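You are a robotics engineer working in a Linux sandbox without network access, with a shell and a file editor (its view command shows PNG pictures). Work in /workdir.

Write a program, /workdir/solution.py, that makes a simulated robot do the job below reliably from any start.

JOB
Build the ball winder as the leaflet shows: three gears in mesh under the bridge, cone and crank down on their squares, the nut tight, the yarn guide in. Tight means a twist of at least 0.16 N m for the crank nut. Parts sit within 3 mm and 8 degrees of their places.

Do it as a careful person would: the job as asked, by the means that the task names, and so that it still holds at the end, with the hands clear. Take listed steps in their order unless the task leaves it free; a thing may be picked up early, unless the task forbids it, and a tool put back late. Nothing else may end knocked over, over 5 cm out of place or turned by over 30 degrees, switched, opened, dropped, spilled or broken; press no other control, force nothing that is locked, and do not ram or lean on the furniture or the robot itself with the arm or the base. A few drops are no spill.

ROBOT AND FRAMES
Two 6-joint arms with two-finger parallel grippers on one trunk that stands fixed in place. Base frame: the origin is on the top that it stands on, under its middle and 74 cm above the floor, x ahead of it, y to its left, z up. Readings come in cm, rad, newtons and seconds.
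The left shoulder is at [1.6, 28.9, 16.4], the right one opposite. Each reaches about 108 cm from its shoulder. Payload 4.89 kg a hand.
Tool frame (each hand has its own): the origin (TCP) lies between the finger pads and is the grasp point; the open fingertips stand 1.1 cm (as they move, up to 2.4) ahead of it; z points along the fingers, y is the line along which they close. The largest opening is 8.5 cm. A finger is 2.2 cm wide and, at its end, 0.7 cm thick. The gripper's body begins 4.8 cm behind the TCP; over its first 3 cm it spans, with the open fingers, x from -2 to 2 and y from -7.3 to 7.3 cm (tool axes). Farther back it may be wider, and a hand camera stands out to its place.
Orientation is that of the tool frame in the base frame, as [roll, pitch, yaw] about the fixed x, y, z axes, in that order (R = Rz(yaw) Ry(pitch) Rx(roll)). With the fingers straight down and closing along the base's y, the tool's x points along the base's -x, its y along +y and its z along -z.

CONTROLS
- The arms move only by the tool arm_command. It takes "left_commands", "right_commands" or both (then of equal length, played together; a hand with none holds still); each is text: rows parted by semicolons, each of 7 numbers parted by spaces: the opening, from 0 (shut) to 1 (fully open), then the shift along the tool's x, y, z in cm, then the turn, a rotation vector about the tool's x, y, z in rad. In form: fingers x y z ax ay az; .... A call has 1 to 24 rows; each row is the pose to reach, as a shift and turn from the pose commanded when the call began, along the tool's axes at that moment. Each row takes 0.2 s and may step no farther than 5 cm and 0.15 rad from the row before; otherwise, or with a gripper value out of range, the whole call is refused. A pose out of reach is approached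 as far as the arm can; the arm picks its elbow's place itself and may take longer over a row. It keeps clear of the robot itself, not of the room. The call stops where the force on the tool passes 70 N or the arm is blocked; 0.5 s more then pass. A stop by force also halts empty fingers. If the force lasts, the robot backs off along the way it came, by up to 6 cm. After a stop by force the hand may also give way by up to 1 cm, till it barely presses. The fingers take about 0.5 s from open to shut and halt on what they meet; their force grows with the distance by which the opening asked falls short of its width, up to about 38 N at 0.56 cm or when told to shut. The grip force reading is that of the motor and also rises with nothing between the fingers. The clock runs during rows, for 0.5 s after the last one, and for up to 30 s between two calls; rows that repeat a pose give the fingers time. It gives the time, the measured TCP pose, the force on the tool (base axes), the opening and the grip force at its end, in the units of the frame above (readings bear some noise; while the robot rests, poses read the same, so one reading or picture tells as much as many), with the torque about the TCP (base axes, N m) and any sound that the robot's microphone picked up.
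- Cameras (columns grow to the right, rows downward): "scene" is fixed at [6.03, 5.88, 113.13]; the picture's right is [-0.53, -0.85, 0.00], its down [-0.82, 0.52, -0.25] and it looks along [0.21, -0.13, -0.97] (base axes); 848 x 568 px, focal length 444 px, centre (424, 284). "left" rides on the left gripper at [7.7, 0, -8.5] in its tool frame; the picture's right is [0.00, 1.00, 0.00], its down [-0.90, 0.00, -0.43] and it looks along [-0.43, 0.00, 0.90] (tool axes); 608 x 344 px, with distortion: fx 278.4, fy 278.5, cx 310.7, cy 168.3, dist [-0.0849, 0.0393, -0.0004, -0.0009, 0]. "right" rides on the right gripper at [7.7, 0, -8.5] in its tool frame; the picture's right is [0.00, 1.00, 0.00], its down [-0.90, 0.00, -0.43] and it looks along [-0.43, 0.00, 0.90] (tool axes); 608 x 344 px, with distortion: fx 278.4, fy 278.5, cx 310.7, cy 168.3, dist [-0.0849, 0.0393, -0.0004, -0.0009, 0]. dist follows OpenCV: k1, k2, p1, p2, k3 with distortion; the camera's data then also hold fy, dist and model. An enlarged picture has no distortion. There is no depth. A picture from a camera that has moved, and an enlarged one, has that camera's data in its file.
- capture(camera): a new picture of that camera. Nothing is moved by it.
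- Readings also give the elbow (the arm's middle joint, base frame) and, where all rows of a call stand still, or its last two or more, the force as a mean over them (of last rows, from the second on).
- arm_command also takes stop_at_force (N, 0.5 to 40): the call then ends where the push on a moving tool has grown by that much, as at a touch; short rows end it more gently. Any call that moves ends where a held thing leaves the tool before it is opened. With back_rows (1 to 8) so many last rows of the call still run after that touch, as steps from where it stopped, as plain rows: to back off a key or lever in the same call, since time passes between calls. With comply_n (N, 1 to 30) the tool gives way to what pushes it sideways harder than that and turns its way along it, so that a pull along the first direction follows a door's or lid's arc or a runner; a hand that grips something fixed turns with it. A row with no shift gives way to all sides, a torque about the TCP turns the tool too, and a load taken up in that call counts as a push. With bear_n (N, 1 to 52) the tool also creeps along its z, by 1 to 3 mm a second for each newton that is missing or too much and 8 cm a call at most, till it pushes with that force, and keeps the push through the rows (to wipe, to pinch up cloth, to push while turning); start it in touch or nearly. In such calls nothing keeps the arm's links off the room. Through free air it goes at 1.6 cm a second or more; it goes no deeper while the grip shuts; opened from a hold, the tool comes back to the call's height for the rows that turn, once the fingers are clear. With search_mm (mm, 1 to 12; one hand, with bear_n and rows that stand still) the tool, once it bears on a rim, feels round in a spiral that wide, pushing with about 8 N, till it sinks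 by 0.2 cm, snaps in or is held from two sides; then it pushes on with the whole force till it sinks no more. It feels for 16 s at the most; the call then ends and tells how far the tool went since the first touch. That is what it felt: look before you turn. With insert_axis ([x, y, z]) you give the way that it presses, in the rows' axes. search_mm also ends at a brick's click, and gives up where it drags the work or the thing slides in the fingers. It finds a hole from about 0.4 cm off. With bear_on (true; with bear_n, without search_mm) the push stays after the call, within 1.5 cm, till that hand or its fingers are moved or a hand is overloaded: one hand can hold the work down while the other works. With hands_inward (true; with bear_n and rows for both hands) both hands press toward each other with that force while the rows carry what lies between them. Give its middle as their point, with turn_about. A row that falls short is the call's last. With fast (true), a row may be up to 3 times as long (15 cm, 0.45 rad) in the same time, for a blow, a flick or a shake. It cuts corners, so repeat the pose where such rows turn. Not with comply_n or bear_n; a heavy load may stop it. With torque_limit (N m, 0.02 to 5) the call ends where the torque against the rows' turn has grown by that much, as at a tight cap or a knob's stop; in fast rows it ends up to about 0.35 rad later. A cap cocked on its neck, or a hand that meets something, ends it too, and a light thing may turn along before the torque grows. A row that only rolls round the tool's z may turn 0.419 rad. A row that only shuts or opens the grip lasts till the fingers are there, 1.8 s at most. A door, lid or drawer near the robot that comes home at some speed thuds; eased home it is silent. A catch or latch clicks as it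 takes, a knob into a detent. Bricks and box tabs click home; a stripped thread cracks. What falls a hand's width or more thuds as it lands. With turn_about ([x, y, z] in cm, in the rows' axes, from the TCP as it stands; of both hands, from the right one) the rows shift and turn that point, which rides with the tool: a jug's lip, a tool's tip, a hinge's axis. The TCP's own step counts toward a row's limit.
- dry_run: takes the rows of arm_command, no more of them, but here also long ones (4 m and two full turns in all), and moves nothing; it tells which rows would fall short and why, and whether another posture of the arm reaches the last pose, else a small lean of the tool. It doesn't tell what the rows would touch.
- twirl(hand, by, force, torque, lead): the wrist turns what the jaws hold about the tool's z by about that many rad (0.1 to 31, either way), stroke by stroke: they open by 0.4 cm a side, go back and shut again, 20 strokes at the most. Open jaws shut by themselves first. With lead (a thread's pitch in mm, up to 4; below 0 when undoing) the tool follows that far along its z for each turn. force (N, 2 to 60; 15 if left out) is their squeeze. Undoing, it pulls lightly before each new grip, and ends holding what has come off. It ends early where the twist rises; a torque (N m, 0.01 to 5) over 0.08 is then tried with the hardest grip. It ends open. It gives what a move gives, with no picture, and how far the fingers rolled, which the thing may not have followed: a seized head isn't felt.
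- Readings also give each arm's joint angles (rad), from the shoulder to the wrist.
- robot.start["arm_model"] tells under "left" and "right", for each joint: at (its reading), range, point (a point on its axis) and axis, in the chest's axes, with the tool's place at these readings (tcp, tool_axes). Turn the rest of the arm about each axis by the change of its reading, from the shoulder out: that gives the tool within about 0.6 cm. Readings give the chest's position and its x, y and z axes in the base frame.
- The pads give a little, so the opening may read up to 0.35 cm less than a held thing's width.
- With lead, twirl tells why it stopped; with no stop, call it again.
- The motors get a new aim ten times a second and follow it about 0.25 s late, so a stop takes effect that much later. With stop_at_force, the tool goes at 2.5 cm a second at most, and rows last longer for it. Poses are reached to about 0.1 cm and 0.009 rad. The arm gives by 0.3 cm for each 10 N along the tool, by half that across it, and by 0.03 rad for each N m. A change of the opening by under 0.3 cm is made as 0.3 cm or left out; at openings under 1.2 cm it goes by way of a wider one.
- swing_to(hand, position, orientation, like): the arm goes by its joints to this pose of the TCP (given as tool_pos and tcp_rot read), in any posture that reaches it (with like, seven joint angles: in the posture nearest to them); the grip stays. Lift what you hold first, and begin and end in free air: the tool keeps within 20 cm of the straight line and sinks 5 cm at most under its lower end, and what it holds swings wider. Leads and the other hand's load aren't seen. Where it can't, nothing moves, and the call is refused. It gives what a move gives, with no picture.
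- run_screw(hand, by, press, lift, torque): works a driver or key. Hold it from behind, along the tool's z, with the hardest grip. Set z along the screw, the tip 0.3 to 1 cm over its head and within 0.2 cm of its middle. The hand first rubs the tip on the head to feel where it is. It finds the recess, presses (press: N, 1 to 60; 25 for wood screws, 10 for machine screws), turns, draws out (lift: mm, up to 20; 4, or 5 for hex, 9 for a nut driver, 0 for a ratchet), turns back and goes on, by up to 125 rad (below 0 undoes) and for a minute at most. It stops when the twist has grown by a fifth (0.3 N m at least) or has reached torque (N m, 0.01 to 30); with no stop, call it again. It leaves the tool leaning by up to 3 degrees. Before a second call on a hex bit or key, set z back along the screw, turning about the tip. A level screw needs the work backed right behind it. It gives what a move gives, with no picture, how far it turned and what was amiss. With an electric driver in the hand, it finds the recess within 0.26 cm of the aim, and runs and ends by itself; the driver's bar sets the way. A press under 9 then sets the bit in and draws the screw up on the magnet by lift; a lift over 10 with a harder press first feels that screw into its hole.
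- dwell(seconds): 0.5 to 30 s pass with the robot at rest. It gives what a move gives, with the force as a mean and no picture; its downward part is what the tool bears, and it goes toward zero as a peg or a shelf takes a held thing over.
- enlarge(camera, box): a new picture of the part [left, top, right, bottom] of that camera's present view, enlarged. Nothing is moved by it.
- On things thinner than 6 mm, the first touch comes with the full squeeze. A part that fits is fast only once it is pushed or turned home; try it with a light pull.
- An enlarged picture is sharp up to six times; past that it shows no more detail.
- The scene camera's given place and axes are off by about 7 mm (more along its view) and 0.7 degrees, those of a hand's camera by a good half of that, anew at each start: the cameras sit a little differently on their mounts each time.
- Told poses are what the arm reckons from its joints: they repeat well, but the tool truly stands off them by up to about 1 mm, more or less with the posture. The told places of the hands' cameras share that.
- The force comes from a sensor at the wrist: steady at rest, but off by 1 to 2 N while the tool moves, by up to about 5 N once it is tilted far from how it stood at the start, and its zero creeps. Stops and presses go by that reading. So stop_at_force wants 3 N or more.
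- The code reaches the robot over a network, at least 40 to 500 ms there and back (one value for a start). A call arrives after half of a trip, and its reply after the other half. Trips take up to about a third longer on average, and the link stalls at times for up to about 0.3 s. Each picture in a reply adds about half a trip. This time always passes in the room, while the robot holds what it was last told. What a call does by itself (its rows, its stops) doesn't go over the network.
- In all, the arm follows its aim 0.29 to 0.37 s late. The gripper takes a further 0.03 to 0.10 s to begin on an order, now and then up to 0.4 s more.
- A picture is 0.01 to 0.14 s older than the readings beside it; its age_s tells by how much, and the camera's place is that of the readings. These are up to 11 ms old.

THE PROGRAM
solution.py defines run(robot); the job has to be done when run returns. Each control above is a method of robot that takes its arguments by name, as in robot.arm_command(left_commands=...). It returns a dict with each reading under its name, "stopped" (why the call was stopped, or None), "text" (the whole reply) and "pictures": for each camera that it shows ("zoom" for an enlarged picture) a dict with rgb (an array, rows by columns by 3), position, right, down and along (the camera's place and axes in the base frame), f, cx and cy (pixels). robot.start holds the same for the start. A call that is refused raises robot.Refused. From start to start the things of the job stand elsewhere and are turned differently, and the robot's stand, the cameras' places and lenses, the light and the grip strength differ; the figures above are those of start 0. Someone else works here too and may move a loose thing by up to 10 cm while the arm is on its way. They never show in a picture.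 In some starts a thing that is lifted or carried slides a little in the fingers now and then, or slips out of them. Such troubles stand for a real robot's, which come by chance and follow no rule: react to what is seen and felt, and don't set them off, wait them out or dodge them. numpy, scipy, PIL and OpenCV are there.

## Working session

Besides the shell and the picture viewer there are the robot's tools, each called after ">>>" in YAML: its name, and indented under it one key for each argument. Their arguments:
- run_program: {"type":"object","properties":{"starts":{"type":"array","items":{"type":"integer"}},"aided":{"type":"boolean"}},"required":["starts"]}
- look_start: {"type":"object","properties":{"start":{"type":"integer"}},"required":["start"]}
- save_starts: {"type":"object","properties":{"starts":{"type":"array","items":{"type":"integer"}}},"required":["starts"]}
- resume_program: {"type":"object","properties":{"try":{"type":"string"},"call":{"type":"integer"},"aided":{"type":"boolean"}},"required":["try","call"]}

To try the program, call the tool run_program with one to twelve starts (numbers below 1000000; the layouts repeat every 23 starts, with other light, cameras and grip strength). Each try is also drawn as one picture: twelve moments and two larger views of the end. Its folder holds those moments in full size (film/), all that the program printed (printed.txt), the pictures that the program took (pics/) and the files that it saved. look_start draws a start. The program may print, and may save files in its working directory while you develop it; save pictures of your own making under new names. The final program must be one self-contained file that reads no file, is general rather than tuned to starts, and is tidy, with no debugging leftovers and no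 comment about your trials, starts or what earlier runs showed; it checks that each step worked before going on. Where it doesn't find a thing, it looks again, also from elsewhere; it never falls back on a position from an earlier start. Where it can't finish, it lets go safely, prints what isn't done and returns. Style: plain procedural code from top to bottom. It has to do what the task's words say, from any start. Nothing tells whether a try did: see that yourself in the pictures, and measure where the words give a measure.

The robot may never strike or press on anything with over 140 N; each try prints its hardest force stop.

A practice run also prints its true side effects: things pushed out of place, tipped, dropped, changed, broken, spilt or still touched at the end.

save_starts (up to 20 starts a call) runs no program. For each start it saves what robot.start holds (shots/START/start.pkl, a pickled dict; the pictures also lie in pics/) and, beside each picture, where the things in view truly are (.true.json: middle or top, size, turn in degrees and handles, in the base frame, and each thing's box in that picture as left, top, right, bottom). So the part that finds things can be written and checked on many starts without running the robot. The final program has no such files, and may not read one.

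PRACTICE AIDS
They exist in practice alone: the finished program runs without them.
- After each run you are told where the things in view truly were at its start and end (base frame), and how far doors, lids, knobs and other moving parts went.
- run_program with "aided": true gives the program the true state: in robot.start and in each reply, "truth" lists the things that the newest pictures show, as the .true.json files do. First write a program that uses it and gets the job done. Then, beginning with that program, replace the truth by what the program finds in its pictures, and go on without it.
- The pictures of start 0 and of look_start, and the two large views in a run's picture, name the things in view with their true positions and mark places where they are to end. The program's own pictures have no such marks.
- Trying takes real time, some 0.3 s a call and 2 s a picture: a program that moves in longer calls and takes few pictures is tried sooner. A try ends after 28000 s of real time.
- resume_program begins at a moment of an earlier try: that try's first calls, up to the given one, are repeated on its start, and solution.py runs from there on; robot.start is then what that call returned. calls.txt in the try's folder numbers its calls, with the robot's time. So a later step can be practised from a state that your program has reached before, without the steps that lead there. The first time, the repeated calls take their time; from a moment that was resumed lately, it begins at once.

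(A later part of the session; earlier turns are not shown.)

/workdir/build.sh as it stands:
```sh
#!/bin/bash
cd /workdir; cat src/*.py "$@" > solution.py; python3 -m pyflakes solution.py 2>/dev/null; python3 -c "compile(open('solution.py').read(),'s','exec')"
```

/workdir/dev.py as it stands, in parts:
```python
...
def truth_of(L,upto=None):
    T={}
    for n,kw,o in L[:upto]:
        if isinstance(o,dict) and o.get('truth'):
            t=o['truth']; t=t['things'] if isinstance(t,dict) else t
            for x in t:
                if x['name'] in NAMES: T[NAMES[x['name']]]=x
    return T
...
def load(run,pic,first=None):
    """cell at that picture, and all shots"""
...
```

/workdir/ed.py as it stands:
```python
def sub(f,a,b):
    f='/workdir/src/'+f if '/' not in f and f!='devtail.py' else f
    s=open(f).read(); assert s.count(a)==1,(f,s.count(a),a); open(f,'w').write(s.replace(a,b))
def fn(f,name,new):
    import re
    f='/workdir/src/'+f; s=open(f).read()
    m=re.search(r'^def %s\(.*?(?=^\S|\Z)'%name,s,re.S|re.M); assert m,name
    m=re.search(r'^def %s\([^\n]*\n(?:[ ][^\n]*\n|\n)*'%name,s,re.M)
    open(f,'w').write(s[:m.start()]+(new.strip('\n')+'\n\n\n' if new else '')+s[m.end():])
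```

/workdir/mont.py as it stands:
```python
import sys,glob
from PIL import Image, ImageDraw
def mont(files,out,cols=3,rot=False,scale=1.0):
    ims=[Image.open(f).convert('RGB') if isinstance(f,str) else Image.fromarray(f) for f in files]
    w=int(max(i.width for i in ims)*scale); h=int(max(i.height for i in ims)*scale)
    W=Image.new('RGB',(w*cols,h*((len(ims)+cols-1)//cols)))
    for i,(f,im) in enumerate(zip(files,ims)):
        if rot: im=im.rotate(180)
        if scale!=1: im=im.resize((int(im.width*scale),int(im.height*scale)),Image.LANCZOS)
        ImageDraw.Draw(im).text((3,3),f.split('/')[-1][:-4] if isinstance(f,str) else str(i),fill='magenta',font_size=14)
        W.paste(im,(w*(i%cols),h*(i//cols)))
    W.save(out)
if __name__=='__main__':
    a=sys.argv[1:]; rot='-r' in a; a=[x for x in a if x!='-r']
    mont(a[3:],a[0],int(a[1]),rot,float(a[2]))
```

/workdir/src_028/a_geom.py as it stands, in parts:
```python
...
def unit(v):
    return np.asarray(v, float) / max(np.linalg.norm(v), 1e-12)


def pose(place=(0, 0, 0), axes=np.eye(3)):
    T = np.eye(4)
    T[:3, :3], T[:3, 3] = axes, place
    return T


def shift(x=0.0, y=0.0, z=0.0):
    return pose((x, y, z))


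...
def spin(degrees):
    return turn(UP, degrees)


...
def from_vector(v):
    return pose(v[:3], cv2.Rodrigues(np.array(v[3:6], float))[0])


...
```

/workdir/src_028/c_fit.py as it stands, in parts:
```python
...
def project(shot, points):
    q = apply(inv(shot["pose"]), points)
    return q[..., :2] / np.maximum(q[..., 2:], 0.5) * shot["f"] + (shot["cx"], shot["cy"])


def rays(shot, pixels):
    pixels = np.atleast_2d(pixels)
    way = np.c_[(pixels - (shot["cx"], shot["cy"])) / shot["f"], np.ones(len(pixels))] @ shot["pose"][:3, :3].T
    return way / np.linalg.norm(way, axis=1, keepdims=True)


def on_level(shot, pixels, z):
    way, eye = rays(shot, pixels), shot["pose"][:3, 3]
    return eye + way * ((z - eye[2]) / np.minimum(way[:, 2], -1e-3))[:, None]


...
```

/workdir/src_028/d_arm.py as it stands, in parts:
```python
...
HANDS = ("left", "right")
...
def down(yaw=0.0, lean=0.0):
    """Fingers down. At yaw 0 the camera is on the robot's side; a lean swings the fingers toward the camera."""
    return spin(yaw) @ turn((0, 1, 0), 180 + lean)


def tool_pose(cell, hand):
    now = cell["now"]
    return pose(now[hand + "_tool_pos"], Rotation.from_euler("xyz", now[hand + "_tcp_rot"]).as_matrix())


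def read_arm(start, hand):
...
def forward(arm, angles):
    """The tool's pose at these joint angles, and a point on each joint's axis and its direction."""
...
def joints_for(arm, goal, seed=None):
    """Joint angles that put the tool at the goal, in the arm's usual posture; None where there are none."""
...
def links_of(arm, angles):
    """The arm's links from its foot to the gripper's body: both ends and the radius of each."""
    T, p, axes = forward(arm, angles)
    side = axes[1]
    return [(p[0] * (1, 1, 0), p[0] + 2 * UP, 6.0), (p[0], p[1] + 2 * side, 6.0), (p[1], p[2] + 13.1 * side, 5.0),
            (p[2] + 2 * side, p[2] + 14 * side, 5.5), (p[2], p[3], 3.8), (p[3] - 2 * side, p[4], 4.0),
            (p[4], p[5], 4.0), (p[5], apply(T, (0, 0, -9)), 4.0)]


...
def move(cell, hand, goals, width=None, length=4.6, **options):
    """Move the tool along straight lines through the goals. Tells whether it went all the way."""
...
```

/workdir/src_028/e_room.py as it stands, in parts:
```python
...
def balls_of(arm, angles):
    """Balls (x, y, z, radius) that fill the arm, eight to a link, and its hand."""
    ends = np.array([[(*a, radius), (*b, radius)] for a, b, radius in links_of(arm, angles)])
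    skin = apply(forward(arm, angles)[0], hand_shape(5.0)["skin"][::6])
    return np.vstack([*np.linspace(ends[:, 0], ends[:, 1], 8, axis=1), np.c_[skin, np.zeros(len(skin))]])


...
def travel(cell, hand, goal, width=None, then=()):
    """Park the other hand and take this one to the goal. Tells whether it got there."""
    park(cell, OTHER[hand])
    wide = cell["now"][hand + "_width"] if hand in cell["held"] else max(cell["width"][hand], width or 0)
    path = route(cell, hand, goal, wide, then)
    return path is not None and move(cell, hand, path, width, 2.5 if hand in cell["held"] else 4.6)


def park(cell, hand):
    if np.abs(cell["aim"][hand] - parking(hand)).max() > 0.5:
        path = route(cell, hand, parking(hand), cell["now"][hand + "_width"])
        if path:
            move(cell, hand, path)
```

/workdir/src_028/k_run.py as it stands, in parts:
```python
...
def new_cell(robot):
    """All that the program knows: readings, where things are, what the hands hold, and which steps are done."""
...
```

```bash
cd /workdir && cat > t30.py <<'EOF'
import pickle,glob,sys,re
for run in sorted(r for pat in sys.argv[1:] for r in glob.glob('runs/%s_start*'%pat)):
    try: L=pickle.load(open(run+'/log.pkl','rb'))
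    except Exception: continue
    last=None
    for i,(n,kw,o) in enumerate(L):
        if isinstance(o,dict) and 'text' in o and 'left_tool_pos' in o and n!='enlarge':
            m=re.search(r'hardest press[^\n]*',o['text']); m=m and m.group(0)
            if m and m!=last:
                h='left' if 'left_commands' in kw or kw.get('hand')=='left' else 'right'
                prev=[e[2] for e in L[:i] if isinstance(e[2],dict) and 'left_tool_pos' in e[2]][-1]
                print(run,i,n,m,h,prev[h+'_tool_pos'],'->',o[h+'_tool_pos'],o[h+'_joint angles'],o['stopped']); last=m
EOF
python3 t30.py 024 025 026 027 028
```

```text
runs/027_start56 117 dwell hardest press of base, trunk or arm so far: 32 N right [48.03, -35.1, 41.99] -> [48.03, -35.1, 41.98] [-0.157, -0.187, 0.0, 1.552, 1.363, 1.573, -0.148] None
runs/027_start56 393 arm_command hardest press of base, trunk or arm so far: 35 N left [42.04, 42.18, 32.48] -> [37.29, 40.41, 30.79] [-0.377, -0.119, 0.0, 1.747, 1.021, 1.588, -0.024] None
runs/027_start56 394 dwell hardest press of base, trunk or arm so far: 42 N right [47.98, -34.99, 41.96] -> [47.99, -34.97, 41.95] [-0.152, -0.187, 0.0, 1.553, 1.365, 1.574, -0.15] None
runs/027_start61 798 arm_command hardest press of base, trunk or arm so far: 83 N right [42.12, -39.52, 18.66] -> [49.44, -39.81, 15.84] [-0.213, 0.276, 0.0, 1.714, 1.388, 1.658, -0.168] stopped in row 9 (right hand): the arm was blocked (hand on something outside); the commanded pose is now the measured one
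runs/028_start68 58 arm_command hardest press of base, trunk or arm so far: 36 N left [15.18, 25.07, 16.68] -> [16.35, 22.81, 10.8] [0.674, -0.459, 0.0, 2.517, 1.824, 1.773, -0.332] None
runs/028_start80 54 arm_command hardest press of base, trunk or arm so far: 60 N left [22.18, 18.39, 16.07] -> [17.8, 17.6, 16.27] [0.688, -0.62, 0.0, 2.487, 1.944, 1.656, 0.682] stopped in row 4 (left hand): the arm was blocked (forearm on something outside); the commanded pose is now the measured one
runs/028_start80 56 arm_command hardest press of base, trunk or arm so far: 78 N left [17.8, 17.6, 16.27] -> [17.89, 17.23, 16.1] [0.675, -0.637, 0.0, 2.508, 1.981, 1.632, 0.471] stopped in row 4 (left hand): the arm was blocked (forearm on something outside); the commanded pose is now the measured one
```

```bash
cd /workdir && ls runs/028_start80 runs/028_start80/film; sed -n 1,60p runs/028_start80/notes.txt | cut -c1-220 | grep -A22 "do_step  large"; cat > t31.py <<'EOF'
from dev import *
ims=[]
for run in ('028_start80','028_start68','027_start56','027_start61'):
    L=pickle.load(open('runs/'+run+'/log.pkl','rb')); ims.append(L[0][2]['pictures']['scene']['rgb'])
cv2.imwrite('v.png',np.vstack([np.hstack(ims[:2]),np.hstack(ims[2:])])[...,::-1])
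EOF
python3 t31.py
```

```text
runs/028_start80:
calls.txt
film
film.png
log.pkl
notes.txt
pics
printed.txt
shots.pkl
solution.py

runs/028_start80/film:
00_0s.png
01_25s.png
02_50s.png
03_91s.png
04_131s.png
05_168s.png
06_210s.png
07_266s.png
08_332s.png
09_413s.png
10_600s.png
11_735s.png
> do_step  large #48 t=58
  > look_for  large #48 t=58
    > confirm  large (17.25 18.40 0.90 h0.0 t0.0) #48 t=58
      = locate  large [pic10] (17.25 18.40 0.90 h0.0 t0.0) -> [0.83 (17.59 18.52 0.67 h0.7 t8.5)]  (7s)
      #54 t=88 arm_command {} [17.8, 17.6, 16.27] F [-0.5, 0.2, -0.2] M [-0.06, -0.1, -0.01] w 8.52 | row 4 (left hand): the arm was blocked (forearm on something outside); the  ['the left forearm leant on something, up 
      #56 t=91 arm_command {} [17.89, 17.23, 16.1] F [-0.4, 0.2, 0.0] M [-0.07, -0.08, 0.02] w 8.52 | row 4 (left hand): the arm was blocked (forearm on something outside); the  ['the left forearm leant on something, up 
      = locate  large [pic10 pic11] (17.59 18.52 0.67 h0.7 t8.5) -> [0.77 (17.59 18.53 0.68 h0.7 t8.6)]  (14s)
    < confirm  -> [pic10 pic11]  (22s)
  < look_for  -> [pic10 pic11]  (22s)
  > close_in  large [pic10 pic11] #60 t=95
    refined large [pic12] 0.65 (17.56 18.53 0.68 h0.7 t8.9) by [-0.05  0.01 -0.01] [-0.31 -0.33 -0.01]
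    refined large [pic10 pic11 pic12] 0.70 (17.58 18.53 0.65 h0.7 t8.7) by [ 0.03 -0.01 -0.03] [0.26 0.28 0.01]
  < close_in  -> plan[left direct=True cost=2.5 w=4.0/6.2 G=(0.15 -0.15 3.93 h-45.0 t10.0)]  
  = is_seated  large -> False off [-10.07  15.43  -1.75  -0.07  -8.61   0.5 ] 
  > take_hold  large plan[left direct=True cost=2.5 w=4.0/6.2 G=(0.15 -0.15 3.93 h-45.0 t10.0)] #64 t=114
    #66 t=120 arm_command {'stop_at_force': 8} [17.12, 18.41, 4.55] F [-0.7, -0.7, -0.1] M [0.09, -0.07, 0.0] w 4.04 |  ['hardest press of base, trunk or arm so far: 78 N', 'stops so far: 2']
  < take_hold  -> True  
  > lift  large plan[left direct=True cost=2.5 w=4.0/6.2 G=(0.15 -0.15 3.93 h-45.0 t10.0)] #67 t=122
  < lift  -> True  
  > fit_part  large plan[left direct=True cost=2.5 w=4.0/6.2 G=(0.15 -0.15 3.93 h-45.0 t10.0)] #68 t=124
    = follow_base  [pic13] -> True (27.71 -3.09 0.00 h0.2 t0.0) sup 0.72 
    refined large [pic14] 0.73 (27.74 3.10 9.65 h7.3 t1.2) by [-0.03 -0.06  0.02] [0.74 0.51 6.89]
    = follow_base  [pic15] -> True (27.70 -3.05 0.00 h0.2 t0.0) sup 0.72 
```

View /workdir/v.png

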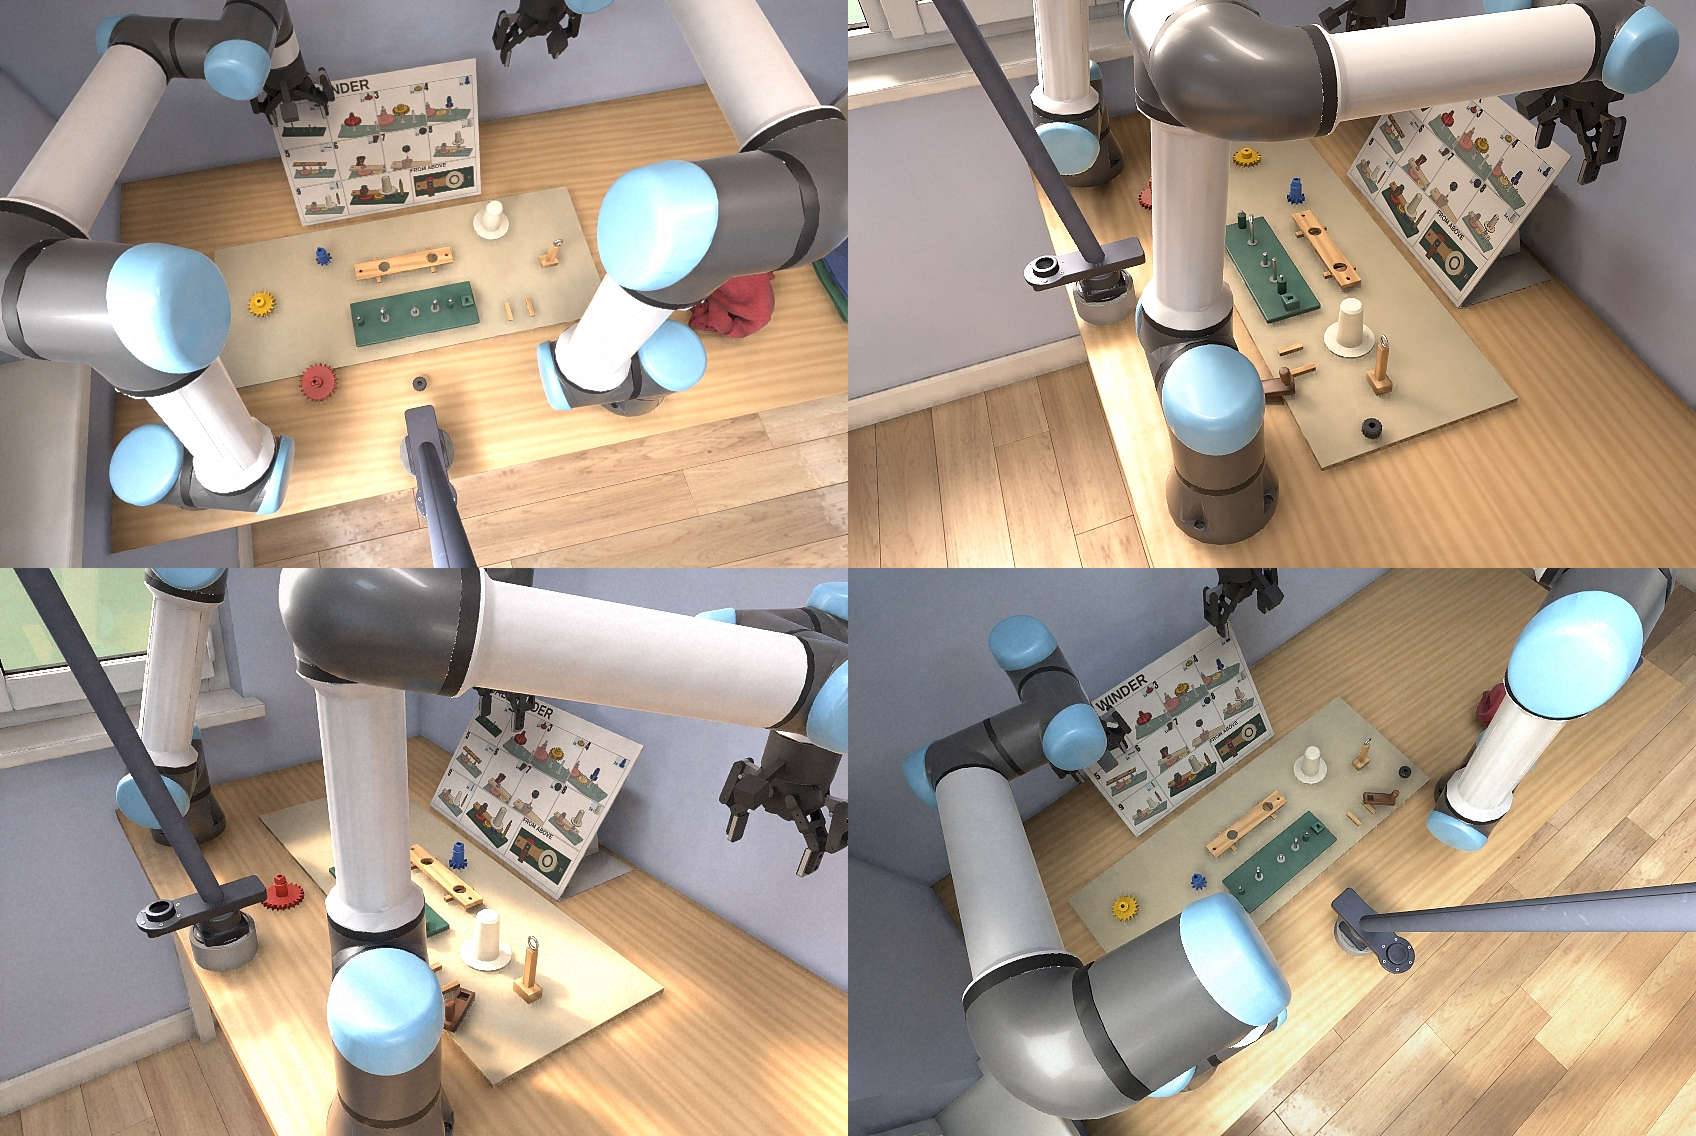

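```bash
cd /workdir && cat > t32.py <<'EOF'
from dev import *
import re
def angles_along(L,i,h,arm):
    prev=[e[2] for e in L[:i] if isinstance(e[2],dict) and 'left_tool_pos' in e[2]][-1]
    cell=dict(now=prev); T0=tool_pose(cell,h); q=np.array(prev[h+'_joint angles'])[arm['real']]; out=[]
    for row in L[i][1][h+'_commands'].split(';'):
        v=np.array(row.split(),float)[1:]; a=joints_for(arm,T0@from_vector(v),q)
        if a is not None: q=a; out.append(q)
    return out
for run,i,h in (('028_start80',54,'left'),('028_start80',56,'left'),('028_start68',58,'left'),('027_start56',393,'left'),('027_start56',116,'left'),('027_start61',798,'right')):
    L=pickle.load(open('runs/'+run+'/log.pkl','rb')); arm=read_arm(L[0][2],h); o=L[i][2]
    print(run,i,L[i][0],[l for l in o['text'].split('\n') if 'leant' in l or 'blocked' in l], o[h+'_elbow'])
    q=np.array(o[h+'_joint angles'])[arm['real']]
    for tag,qs in (('end',[q]),('path',angles_along(L,i,h,arm) if h+'_commands' in L[i][1] else [])):
        if not qs: continue
        B=np.vstack([balls_of(arm,a) for a in qs]); k=np.argmax(B[:,1]+B[:,3]); j=np.argmax(B[:,0]+B[:,3]); m=np.argmin(B[:,0]-B[:,3])
        print('   ',tag,'max y %.1f'%(B[k,1]+B[k,3]),B[k].round(1),'max x %.1f'%(B[j,0]+B[j,3]),B[j].round(1),'min x %.1f'%(B[m,0]-B[m,3]),B[m].round(1))
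EOF
python3 t32.py
```

```text
028_start80 54 arm_command ['the left forearm leant on something, up to 64 N', 'stopped in row 4 (left hand): the arm was blocked (forearm on something outside); the commanded pose is now the measured one'] [-13.5, 57.2, 50.99]
    end max y 73.5 [-4.6 68.  51.   5.5] max x 23.0 [23.  19.2 26.3  0. ] min x -17.8 [-12.3  58.7  51.    5.5]
    path max y 75.9 [-5.7 70.4 48.6  5.5] max x 28.6 [28.6 19.3 27.9  0. ] min x -19.2 [-13.7  61.5  48.6   5.5]
028_start80 56 arm_command ['the left forearm leant on something, up to 79 N', 'stopped in row 4 (left hand): the arm was blocked (forearm on something outside); the commanded pose is now the measured one'] [-14.19, 57.28, 50.61]
    end max y 73.7 [-5.4 68.2 50.6  5.5] max x 23.2 [23.2 17.9 26.1  0. ] min x -18.4 [-12.9  58.8  50.6   5.5]
    path max y 76.0 [-12.   70.5  45.5   5.5] max x 22.8 [22.8 19.1 26.5  0. ] min x -24.3 [-18.8  60.6  45.5   5.5]
028_start68 58 arm_command ['the left forearm leant on something, up to 36 N'] [-9.09, 53.2, 54.5]
    end max y 69.7 [-0.4 64.2 54.5  5.5] max x 22.7 [22.7 22.6 15.7  0. ] min x -13.4 [-7.9 54.8 54.5  5.5]
    path max y 75.1 [-20.7  69.6  38.9   5.5] max x 22.8 [22.8 22.6 15.7  0. ] min x -31.4 [-25.9  58.8  38.9   5.5]
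027_start56 393 arm_command ['the left forearm leant on something, up to 44 N'] [1.6, 39.51, 58.59]
    end max y 58.0 [-3.6 52.5 58.6  5.5] max x 50.7 [50.7 45.3 43.5  0. ] min x -9.1 [-3.6 52.5 58.6  5.5]
    path max y 58.1 [-3.4 52.6 58.6  5.5] max x 50.8 [50.8 45.4 43.3  0. ] min x -14.1 [-8.6 50.5 57.6  5.5]
027_start56 116 arm_command ['the left forearm leant on something, up to 31 N'] [1.49, 39.48, 58.6]
    end max y 58.0 [-3.6 52.5 58.6  5.5] max x 50.7 [50.7 45.3 43.4  0. ] min x -9.1 [-3.6 52.5 58.6  5.5]
    path max y 58.0 [-3.5 52.5 58.6  5.5] max x 50.8 [50.8 45.4 43.3  0. ] min x -14.2 [-8.7 50.4 57.6  5.5]
027_start61 798 arm_command ['the right wrist leant on something, up to 100 N', 'stopped in row 9 (right hand): the arm was blocked (hand on something outside); the commanded pose is now the measured one'] [17.5, -43.68, 57.3]
    end max y -20.5 [  9.4 -26.5  16.4   6. ] max x 63.7 [ 63.7 -40.5  28.5   0. ] min x 0.0 [  6. -42.   0.   6.]
    path max y -18.4 [ -1.4 -23.9  56.9   5.5] max x 69.5 [ 69.5 -39.5  23.6   0. ] min x -10.8 [ -5.3 -35.2  56.9   5.5]
```

```bash
cd /workdir && cat > t33.py <<'EOF'
from dev import *
L=pickle.load(open('runs/027_start56/log.pkl','rb')); arm=read_arm(L[0][2],'left'); o=L[116][2]
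q=np.array(o['left_joint angles'])[arm['real']]
for a,b,r in links_of(arm,q): print(a.round(1),b.round(1),r)
print(o['text'][-700:])
print({k:v for k,v in L[0][2]['pictures']['scene'].items() if k!='rgb'})
for run in ('028_start80','028_start68','027_start61'):
    print({k:np.round(v,2) for k,v in pickle.load(open('runs/%s/log.pkl'%run,'rb'))[0][2]['pictures']['scene'].items() if k in('position','along')})
EOF
python3 t33.py; ls runs/027_start56/film
```

```text
[ 6. 42.  0.] [ 6.  42.  18.4] 6.0
[ 6.  42.  16.4] [10.3 31.  16.4] 6.0
[11.1 29.2 16.4] [-3.3 51.7 58.6] 5.0
[ 0.8 41.3 58.6] [-3.6 52.5 58.6] 5.5
[ 1.5 39.5 58.6] [37.9 53.9 56.2] 3.8
[38.6 52.  56.2] [42.6 42.1 56.2] 4.0
[42.6 42.1 56.2] [44.9 43.2 42.3] 4.0
[44.9 43.2 42.3] [42.1 42.2 38. ] 4.0
0.9]
left_moment: [-0.02, 0.03, -0.02]
left_width: 8.53
left_grasp_force: 0.2
left_joint angles: [-0.377, -0.12, 0.0, 1.751, 1.026, 1.587, -0.023]
left_elbow: [1.49, 39.48, 58.6]
right_tool_pos: [48.03, -35.1, 41.99]
right_tcp_rot: [-3.139, 0.0, 3.135]
right_ft_force: [-0.4, -0.1, -0.2]
right_moment: [0.0, -0.06, 0.01]
right_width: 8.53
right_grasp_force: 0.0
right_joint angles: [-0.157, -0.187, 0.0, 1.552, 1.363, 1.573, -0.148]
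right_elbow: [-1.71, -40.12, 58.2]
left joints allow a turn about the tool's z of: [2.967, -2.967]
the left forearm leant on something, up to 31 N
chest position: [-0.01, -0.0, 16.4]
chest axes: [[1.0, -0.0001, 0.0003], [0.0001, 1.0, 0.0005], [-0.0003, -0.0005, 1.0]]
{'position': array([-15.78, -84.27,  68.96]), 'right': array([ 0.837, -0.547,  0.   ]), 'down': array([-0.293, -0.448, -0.845]), 'along': array([ 0.462,  0.707, -0.535]), 'f': 653.4, 'cx': 424.0, 'cy': 284.0, 'age_s': 0.082}
{'position': array([ -6.48,   0.55, 102.18]), 'along': array([ 0.36, -0.07, -0.93])}
{'position': array([ -9.  , -99.33,  92.99]), 'along': array([ 0.28,  0.69, -0.67])}
{'position': array([ -1.6 ,  25.71, 100.93]), 'along': array([ 0.26, -0.22, -0.94])}
00_0s.png
01_50s.png
02_100s.png
03_169s.png
04_268s.png
05_418s.png
06_575s.png
07_793s.png
08_1020s.png
09_1260s.png
10_1477s.png
11_1781s.png
```

View /workdir/runs/027_start56/film.png

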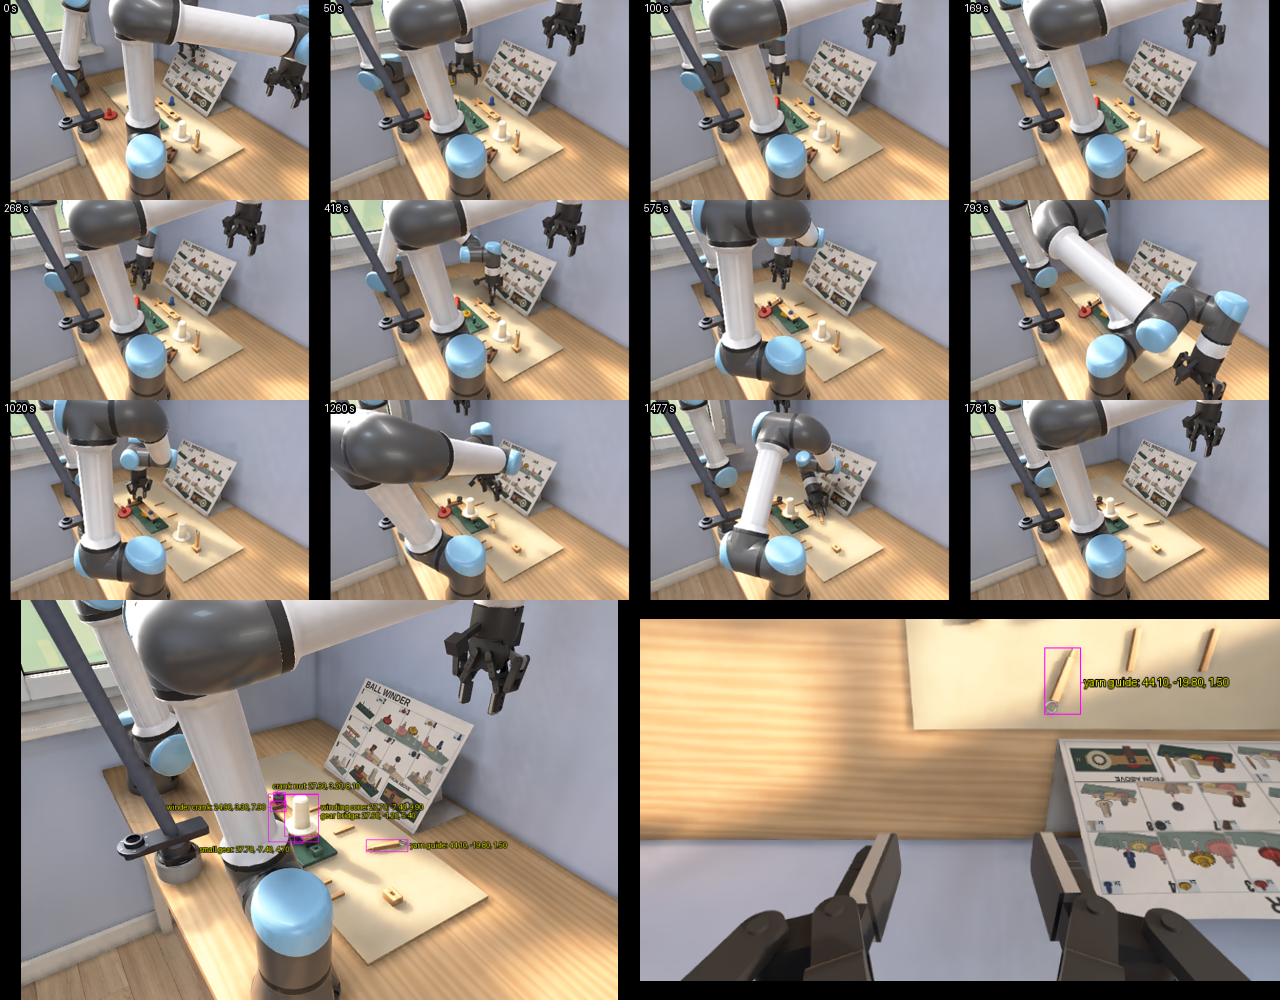

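```bash
cd /workdir && cat > t34.py <<'EOF'
from dev import *
seen={}
for run in sorted(glob.glob('runs/*_start*')):
    st=int(run.split('start')[1])
    if st in seen or not os.path.exists(run+'/pics/000_scene.json'): continue
    j=json.load(open(run+'/pics/000_scene.json')); seen[st]=(run,j)
for st,(run,j) in seen.items():
    if j['along'][1]>0.35: print(st,run,np.round(j['position']),np.round(j['along'],2),j['f'])
EOF
ls runs/028_start80/pics | head -5; python3 t34.py
```

```text
000_left.json
000_left.png
000_right.json
000_right.png
000_scene.json
17 runs/009_start17 [ -23. -126.  114.] [ 0.32  0.73 -0.6 ] 780.3
21 runs/009_start21 [ -68. -169.  139.] [ 0.45  0.7  -0.56] 780.3
3 runs/009_start3 [ -45. -127.  112.] [ 0.43  0.69 -0.58] 780.3
4 runs/009_start4 [ -5. -72.  63.] [ 0.33  0.74 -0.59] 673.3
6 runs/009_start6 [ -30. -140.   99.] [ 0.34  0.78 -0.52] 780.3
18 runs/022_start18 [ -14. -103.   80.] [ 0.32  0.77 -0.55] 780.3
26 runs/024_start26 [ -40. -140.  104.] [ 0.41  0.75 -0.52] 780.3
30 runs/024_start30 [ -35. -126.  105.] [ 0.43  0.69 -0.58] 780.3
37 runs/024_start37 [ -66. -170.  121.] [ 0.42  0.75 -0.51] 780.3
43 runs/024_start43 [  4. -70.  65.] [ 0.33  0.68 -0.66] 715.9
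44 runs/024_start44 [-138. -214.  137.] [ 0.6   0.69 -0.41] 780.3
31 runs/026_start31 [  5. -85.  64.] [ 0.37  0.74 -0.56] 681.5
32 runs/026_start32 [  4. -77.  47.] [ 0.33  0.87 -0.38] 735.4
47 runs/026_start47 [ -52. -161.  144.] [ 0.4   0.69 -0.6 ] 780.3
51 runs/026_start51 [ -2. -75.  47.] [ 0.35  0.84 -0.41] 755.2
56 runs/027_start56 [-16. -84.  69.] [ 0.46  0.71 -0.54] 653.4
65 runs/027_start65 [  7. -68.  69.] [ 0.29  0.7  -0.66] 671.5
66 runs/028_start66 [  3. -71.  67.] [ 0.33  0.67 -0.66] 725.5
68 runs/028_start68 [ -9. -99.  93.] [ 0.28  0.69 -0.67] 780.3
70 runs/028_start70 [ -56. -132.  101.] [ 0.51  0.7  -0.5 ] 780.3
```

```bash
cd /workdir && cat > x3.py <<'EOF'


import pickle
def run(robot):
    cell = new_cell(robot); out = []
    for hand in HANDS:
        move(cell, hand, [shift(0, 0, max(0, 35 - cell["aim"][hand][2, 3])) @ cell["aim"][hand]])
    park(cell, "right"); travel(cell, "left", shift(52, 30, 20) @ down())
    for place, yaw in (((40, -8, 50), 0), ((40, -8, 50), 25), ((25, -5, 52), 10), ((25, 5, 48), 30), ((45, -8, 60), -10)):
        R = spin(yaw)[:3, :3] @ np.array([[0, 1, 0], [0, 0, 1], [1, 0, 0]], float)
        try:
            robot.swing_to(hand="right", position=list(map(float, place)), orientation=Rotation.from_matrix(R).as_euler("xyz").tolist())
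        except robot.Refused as e:
            print("refused", str(e)[:100]); continue
        robot.dwell(seconds=0.6)
        out.append(robot.enlarge(camera="right", box=[0, 0, 608, 344])["pictures"]["zoom"])
    pickle.dump([dict(o) for o in out], open("wall.pkl", "wb"))
EOF
./build.sh x3.py
```

```text
(no output)
```

>>> run_program:
  starts: [80]
  aided: true

```text
start 80: the program ran to its end; ended at 24 s after 21 calls; force stops 0; side effects: none; picture: runs/029_start80/film.png
truly, at the start (base frame, cm): large gear middle [17.2, 18.6, 3.0], turned 1.0 degrees; idler gear middle [36.4, 28.4, 2.1], turned -61.0 degrees; small gear middle [44.3, 14.1, 3.3], turned -21.0 degrees; gear bridge middle [39.2, -2.9, 2.2], turned -90.0 degrees; winding cone middle [45.3, -24.1, 4.9], turned -173.0 degrees; yarn guide middle [33.7, -34.0, 6.5], turned -90.0 degrees; crank nut middle [13.1, -1.2, 1.0], turned 77.0 degrees; ball winder leaflet middle [63.5, -3.0, 13.3], turned -90.0 degrees; winder project board middle [35.7, -3.0, 1.4], turned -90.0 degrees; winder base middle [27.7, -3.0, 4.7], turned -90.0 degrees
truly, at the end (base frame, cm): large gear middle [17.2, 18.6, 3.0], turned 1.0 degrees; idler gear middle [36.4, 28.4, 2.1], turned -61.0 degrees; small gear middle [44.3, 14.1, 3.3], turned -21.0 degrees; gear bridge middle [39.2, -2.9, 2.2], turned -90.0 degrees; winding cone middle [45.3, -24.1, 4.9], turned -173.0 degrees; winder crank middle [16.4, -37.2, 2.2], turned -68.0 degrees; yarn guide middle [33.7, -34.0, 6.5], turned -90.0 degrees; crank nut middle [13.1, -1.2, 1.0], turned 77.0 degrees; ball winder leaflet middle [63.5, -3.0, 13.3], turned -90.0 degrees; winder project board middle [35.7, -3.0, 1.4], turned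 -90.0 degrees
<frozen runpy>:88: UserWarning: Gimbal lock detected. Setting third angle to zero since it is not possible to uniquely determine all angles.
```

```bash
cd /workdir && cat > t35.py <<'EOF'
from dev import *
W=pickle.load(open('runs/029_start80/wall.pkl','rb')); print(len(W),W[0]['rgb'].shape,W[0]['f'],[np.round(w['position']) for w in W])
ims=[w['rgb'] for w in W]; ims+=[0*ims[0]]*(len(ims)%2)
cv2.imwrite('v.png',np.vstack([np.hstack(ims[k:k+2]) for k in range(0,len(ims),2)])[...,::-1])
EOF
python3 t35.py
```

```text
5 (346, 608, 3) 266.2 [array([ 40., -16.,  58.]), array([ 44., -16.,  58.]), array([ 26., -13.,  60.]), array([29., -2., 56.]), array([ 43., -16.,  68.])]
```

View /workdir/v.png

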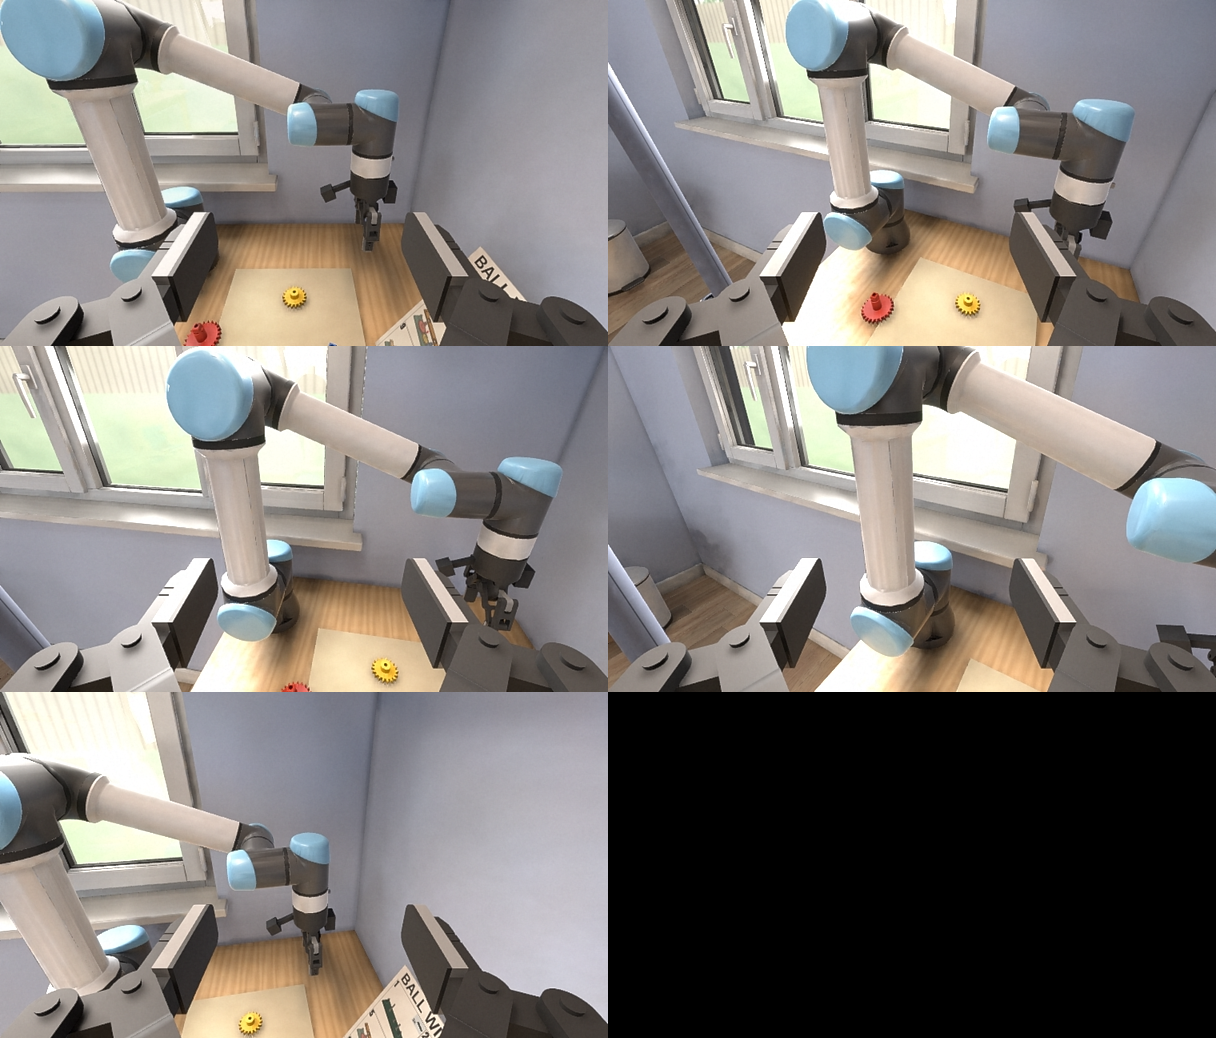

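```bash
cd /workdir && cat > t35.py <<'EOF'
from dev import *
W=pickle.load(open('runs/029_start80/wall.pkl','rb'))
S=[dict(w,pose=pose(w['position'],np.array([w[k] for k in('right','down','along')]).T)) for w in W]
def tri(obs):
    A=np.zeros((3,3));b=np.zeros(3)
    for k,u,v in obs:
        d=rays(S[k],(u,v))[0]; P=np.eye(3)-np.outer(d,d); A+=P; b+=P@S[k]['pose'][:3,3]
    p=np.linalg.solve(A,b); return p.round(1),[(project(S[k],p)-(u,v)).round(1) for k,u,v in obs]
print('corner',[on_level(S[k],(u,v),0)[0].round(1) for k,u,v in((0,407,224),(1,520,267),(4,352,236),(0,250,224),(4,378,285),(2,300,233),(1,310,213))])
print('sill right',tri([(0,277,183),(1,367,183),(2,361,196),(4,226,208),(3,440,214)]))
print('sill left',tri([(1,67,125),(3,89,124)]))
print('handle top',tri([(1,123,28),(2,21,25),(3,143,18)]))
print('handle low',tri([(1,130,66),(2,31,70),(3,152,56)]))
print('glass low right',tri([(0,238,135),(2,317,151),(4,181,174),(3,397,145)]))
def on_y(k,u,v,y):
    d=rays(S[k],(u,v))[0]; e=S[k]['pose'][:3,3]; return (e+d*(y-e[1])/d[1]).round(1)
for y in (58,60,62): print(y,'recess edge',on_y(0,268,20,y),on_y(0,269,160,y),on_y(1,372,40,y),on_y(2,362,40,y),on_y(4,195,40,y))
for y in (55,57,59): print(y,'sill front',on_y(0,277,183,y),on_y(0,20,184,y),on_y(2,20,145,y),on_y(1,67,125,y))
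EOF
python3 t35.py
```

```text
corner [array([74.1, 59.2,  0. ]), array([74.1, 60.5,  0. ]), array([73.8, 60.9,  0. ]), array([19.1, 59.5,  0. ]), array([74.5, 37.5,  0. ]), array([10.1, 58.5, -0. ]), array([ 9. , 59.1,  0. ])]
sill right (array([29.4, 59.1, 17.5]), [array([-0.5, -2.7]), array([ 2. , -0.2]), array([-0.2, -2.8]), array([0.4, 4.3]), array([-2. ,  1.7])])
sill left (array([-135.4,   56.3,   17. ]), [array([-0.5, -0.9]), array([0.5, 0.9])])
handle top (array([-78.4,  63.7,  63.5]), [array([-2.1, -2.7]), array([2.6, 4.4]), array([ 0.7, -0.7])])
handle low (array([-93.5,  72.2,  49.1]), [array([-2.1, -5. ]), array([3.6, 4.2]), array([-0.1,  1.9])])
glass low right (array([15.7, 67.3, 29.1]), [array([-2.5,  2.8]), array([ 3.7, -5. ]), array([-0.6, -1.5]), array([-1.7,  4.6])])
58 recess edge [30.  58.  62.5] [27.7 58.  25.1] [26.5 58.  58. ] [26.4 58.  60. ] [28.8 58.  67.9]
60 recess edge [29.7 60.  62.6] [27.4 60.  24.3] [26. 60. 58.] [26.4 60.  60. ] [28.4 60.  67.9]
62 recess edge [29.5 62.  62.8] [27.  62.  23.4] [25.5 62.  58. ] [26.4 62.  60. ] [28.  62.  67.9]
55 sill front [30.1 55.  18.8] [-48.3  55.   18.8] [-88.5  55.   27.5] [-132.1   55.    17.3]
57 sill front [29.8 57.  17.7] [-50.8  57.   17.7] [-91.9  57.   26.6] [-137.    57.    16.1]
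59 sill front [29.6 59.  16.6] [-53.3  59.   16.6] [-95.2  59.   25.6] [-142.   59.   15.]
```

```bash
cd /workdir && cat > e10.py <<'EOF'
from ed import *
sub('d_arm.py','''    T, p, axes = forward(arm, angles)
    side = axes[1]
''','''    T, p, _ = forward(arm, angles)
    side = unit(p[1] - p[0])
''')
EOF
python3 e10.py; cat > t36.py <<'EOF'
from dev import *
exec(open('t32.py').read().split('for run,i,h')[0])
rows=[]
for run in sorted(r for pat in ('024','026','027','028') for r in glob.glob('runs/%s_start*'%pat)):
    L=pickle.load(open(run+'/log.pkl','rb')); arm=read_arm(L[0][2],'left'); T=truth_of(L[:30])
    bx,by=T['board']['centre'][:2] if 'board' in T else (np.nan,np.nan)
    best=[]
    for i,(n,kw,o) in enumerate(L):
        if n=='arm_command' and 'left_commands' in kw and isinstance(o,dict):
            qs=[np.array(o['left_joint angles'])[arm['real']]]
            if len(kw['left_commands'].split(';'))>3 and not o['stopped'] and len(kw)==1: qs+=angles_along(L,i,'left',arm)[::2]
            P=np.array([forward(arm,q)[1] for q in qs]); k=P[:,2,1].argmax(); j=P[:,3,1].argmax()
            best.append((P[k,2,1]-by-3,P[k,2].round(0),i,'leant' in o['text'],k==0,P[j,3,1]-by-3))
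    top=sorted(best,key=lambda b:-b[0])[:3]
    print(run[5:],bx,by,' | '.join('%.1f %s #%d %s%s'%(b[0],b[1],b[2],'HIT'*b[3],' end'*int(b[4])) for b in top),' wrist %.1f'%max(b[5] for b in best),flush=True)
EOF
python3 t36.py
```

```text
024_start23 35.7 -3.0 56.4 [-12.  56.  52.] #62  end | 55.8 [-13.  56.  52.] #70  | 55.6 [-11.  56.  53.] #65  end  wrist 46.1
024_start25 30.7 2.0 54.7 [-5. 60. 54.] #62  | 52.8 [-5. 58. 54.] #54  | 52.1 [-3. 57. 55.] #60  end  wrist 41.1
024_start26 30.7 2.0 37.4 [-3. 42. 58.] #102  end | 37.4 [-3. 42. 58.] #6  | 37.2 [-2. 42. 58.] #10   wrist 49.0
024_start27 30.7 2.0 44.1 [-9. 49. 55.] #62  | 43.1 [-17.  48.  51.] #54  end | 42.8 [-17.  48.  52.] #57  end  wrist 49.0
024_start29 30.7 2.0 48.0 [-15.  53.  52.] #54  end | 47.7 [-17.  53.  51.] #62  | 47.5 [-15.  52.  52.] #57  end  wrist 41.1
024_start30 35.7 -3.0 50.3 [-10.  50.  55.] #54  end | 49.8 [-10.  50.  55.] #62  | 49.7 [-9. 50. 55.] #57  end  wrist 46.2
024_start33 35.7 -3.0 53.9 [-3. 54. 56.] #67  | 53.1 [-3. 53. 57.] #63  | 51.2 [-1. 51. 57.] #75   wrist 46.2
024_start37 30.7 2.0 47.3 [-18.  52.  50.] #54  | 46.8 [-17.  52.  50.] #57  end | 46.5 [-19.  51.  50.] #62   wrist 41.0
024_start43 30.7 2.0 42.0 [-3. 47. 58.] #50  | 40.9 [ 2. 46. 59.] #38  end | 40.4 [ 2. 45. 59.] #42   wrist 41.2
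024_start44 30.7 2.0 40.8 [ 2. 46. 59.] #38  | 40.7 [-2. 46. 58.] #125  | 40.2 [ 2. 45. 59.] #46  end  wrist 48.9
026_start31 35.7 -3.0 45.0 [-1. 45. 58.] #62  | 43.4 [ 1. 43. 59.] #50  | 42.7 [-6. 43. 57.] #54   wrist 46.2
026_start32 30.7 2.0 42.2 [-3. 47. 58.] #50  | 40.9 [ 2. 46. 59.] #38  | 40.8 [-5. 46. 57.] #125   wrist 42.4
026_start35 30.7 2.0 42.4 [-3. 47. 57.] #50  | 40.8 [ 2. 46. 59.] #38  | 40.8 [-2. 46. 58.] #88   wrist 41.2
026_start36 35.7 -3.0 46.7 [-6. 47. 57.] #62  | 46.3 [-9. 46. 56.] #50  end | 46.3 [-15.  46.  53.] #54  end  wrist 46.0
026_start38 30.7 2.0 42.6 [-4. 48. 57.] #50  | 41.8 [-7. 47. 57.] #62  | 40.9 [ 2. 46. 58.] #38   wrist 41.1
026_start40 30.7 2.0 44.2 [-3. 49. 57.] #230  end | 43.6 [-2. 49. 58.] #229  | 43.3 [-3. 48. 57.] #235   wrist 41.0
026_start42 30.7 2.0 44.9 [-4. 50. 57.] #326  end | 44.2 [-3. 49. 57.] #325  end | 43.9 [-4. 49. 57.] #331   wrist 41.2
026_start45 35.7 -3.0 51.2 [-12.  51.  54.] #62  | 50.2 [-10.  50.  55.] #57  end | 50.0 [-10.  50.  55.] #60  end  wrist 46.1
026_start47 30.7 -3.0 50.0 [-10.  50.  55.] #86  end | 49.7 [-6. 50. 56.] #94  | 49.4 [-9. 49. 55.] #89  end  wrist 46.2
026_start51 30.7 2.0 44.4 [-3. 49. 57.] #300  end | 43.7 [-2. 49. 58.] #299  | 43.5 [-3. 48. 57.] #305   wrist 43.4
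026_start53 35.7 -3.0 50.4 [-10.  50.  55.] #54  end | 49.9 [-10.  50.  55.] #62  | 49.8 [-9. 50. 55.] #57  end  wrist 46.1
026_start55 30.7 2.0 42.2 [-3. 47. 58.] #50  | 40.9 [ 2. 46. 58.] #38  | 40.6 [-1. 46. 58.] #98   wrist 41.2
027_start35 30.7 2.0 47.6 [-15.  53.  52.] #284  end | 46.2 [-2. 51. 57.] #423  end | 46.2 [-2. 51. 57.] #373  end  wrist 49.6
027_start47 30.7 -3.0 48.8 [-7. 49. 56.] #62  | 47.9 [-17.  48.  52.] #54  end | 47.4 [-17.  47.  52.] #57  end  wrist 53.9
027_start56 35.7 -3.0 53.0 [-2. 53. 57.] #54  | 50.6 [-1. 51. 57.] #62  | 50.3 [-2. 50. 57.] #377  end  wrist 53.9
027_start57 35.7 -3.0 53.7 [-8. 54. 55.] #54  end | 53.4 [-9. 53. 55.] #62  | 52.9 [-7. 53. 55.] #57  end  wrist 46.1
027_start59 35.7 -3.0 46.6 [-6. 47. 57.] #62  | 46.3 [-15.  46.  53.] #54  end | 46.3 [-9. 46. 56.] #50  end  wrist 46.2
027_start61 30.7 2.0 52.1 [-16.  57.  49.] #396  end | 49.9 [-16.  55.  50.] #400  | 43.2 [-5. 48. 57.] #146   wrist 49.1
027_start63 30.7 2.0 51.3 [-7. 56. 54.] #548  end | 50.8 [-7. 56. 54.] #552  | 45.3 [-3. 50. 57.] #378  end  wrist 41.2
027_start65 30.7 2.0 44.8 [-3. 50. 57.] #562  end | 44.2 [-3. 49. 57.] #108  end | 44.1 [-2. 49. 58.] #561   wrist 49.0
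028_start66 30.7 2.0 45.9 [-3. 51. 57.] #175  | 44.2 [-2. 49. 57.] #205  end | 43.9 [-2. 49. 58.] #165  end  wrist 41.1
028_start67 30.7 2.0 44.2 [-3. 49. 57.] #259  end | 43.5 [-2. 49. 58.] #258  end | 43.4 [-3. 48. 57.] #264   wrist 43.2
028_start68 35.7 -3.0 57.1 [-23.  57.  43.] #58 HIT | 56.7 [-28.  57.  36.] #54  end | 52.8 [-11.  53.  54.] #66   wrist 46.1
028_start70 30.7 -3.0 47.8 [-17.  48.  51.] #54  | 46.7 [-7. 47. 56.] #78  | 46.1 [ 1. 46. 58.] #253  end  wrist 46.1
028_start71 30.7 2.0 51.7 [-5. 57. 55.] #66  | 50.5 [-4. 55. 55.] #64  end | 49.8 [-2. 55. 56.] #58  end  wrist 41.0
028_start73 30.7 2.0 45.2 [-3. 50. 57.] #205  end | 44.8 [-3. 50. 57.] #204  | 44.5 [-3. 50. 57.] #274  end  wrist 41.0
028_start74 30.7 2.0 43.8 [-2. 49. 58.] #369  end | 43.1 [-2. 48. 58.] #368  end | 43.1 [-2. 48. 58.] #374   wrist 43.3
028_start76 35.7 -3.0 51.0 [-12.  51.  54.] #62  | 50.5 [-10.  50.  55.] #54  end | 49.9 [-9. 50. 55.] #57  end  wrist 46.0
028_start79 35.7 -3.0 53.2 [-3. 53. 56.] #54  | 52.2 [-3. 52. 57.] #73  end | 51.7 [-2. 52. 57.] #77   wrist 46.1
028_start80 35.7 -3.0 57.3 [-14.  57.  51.] #56 HIT end | 57.2 [-14.  57.  51.] #54 HIT end | 54.4 [-12.  54.  53.] #58   wrist 46.1
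```

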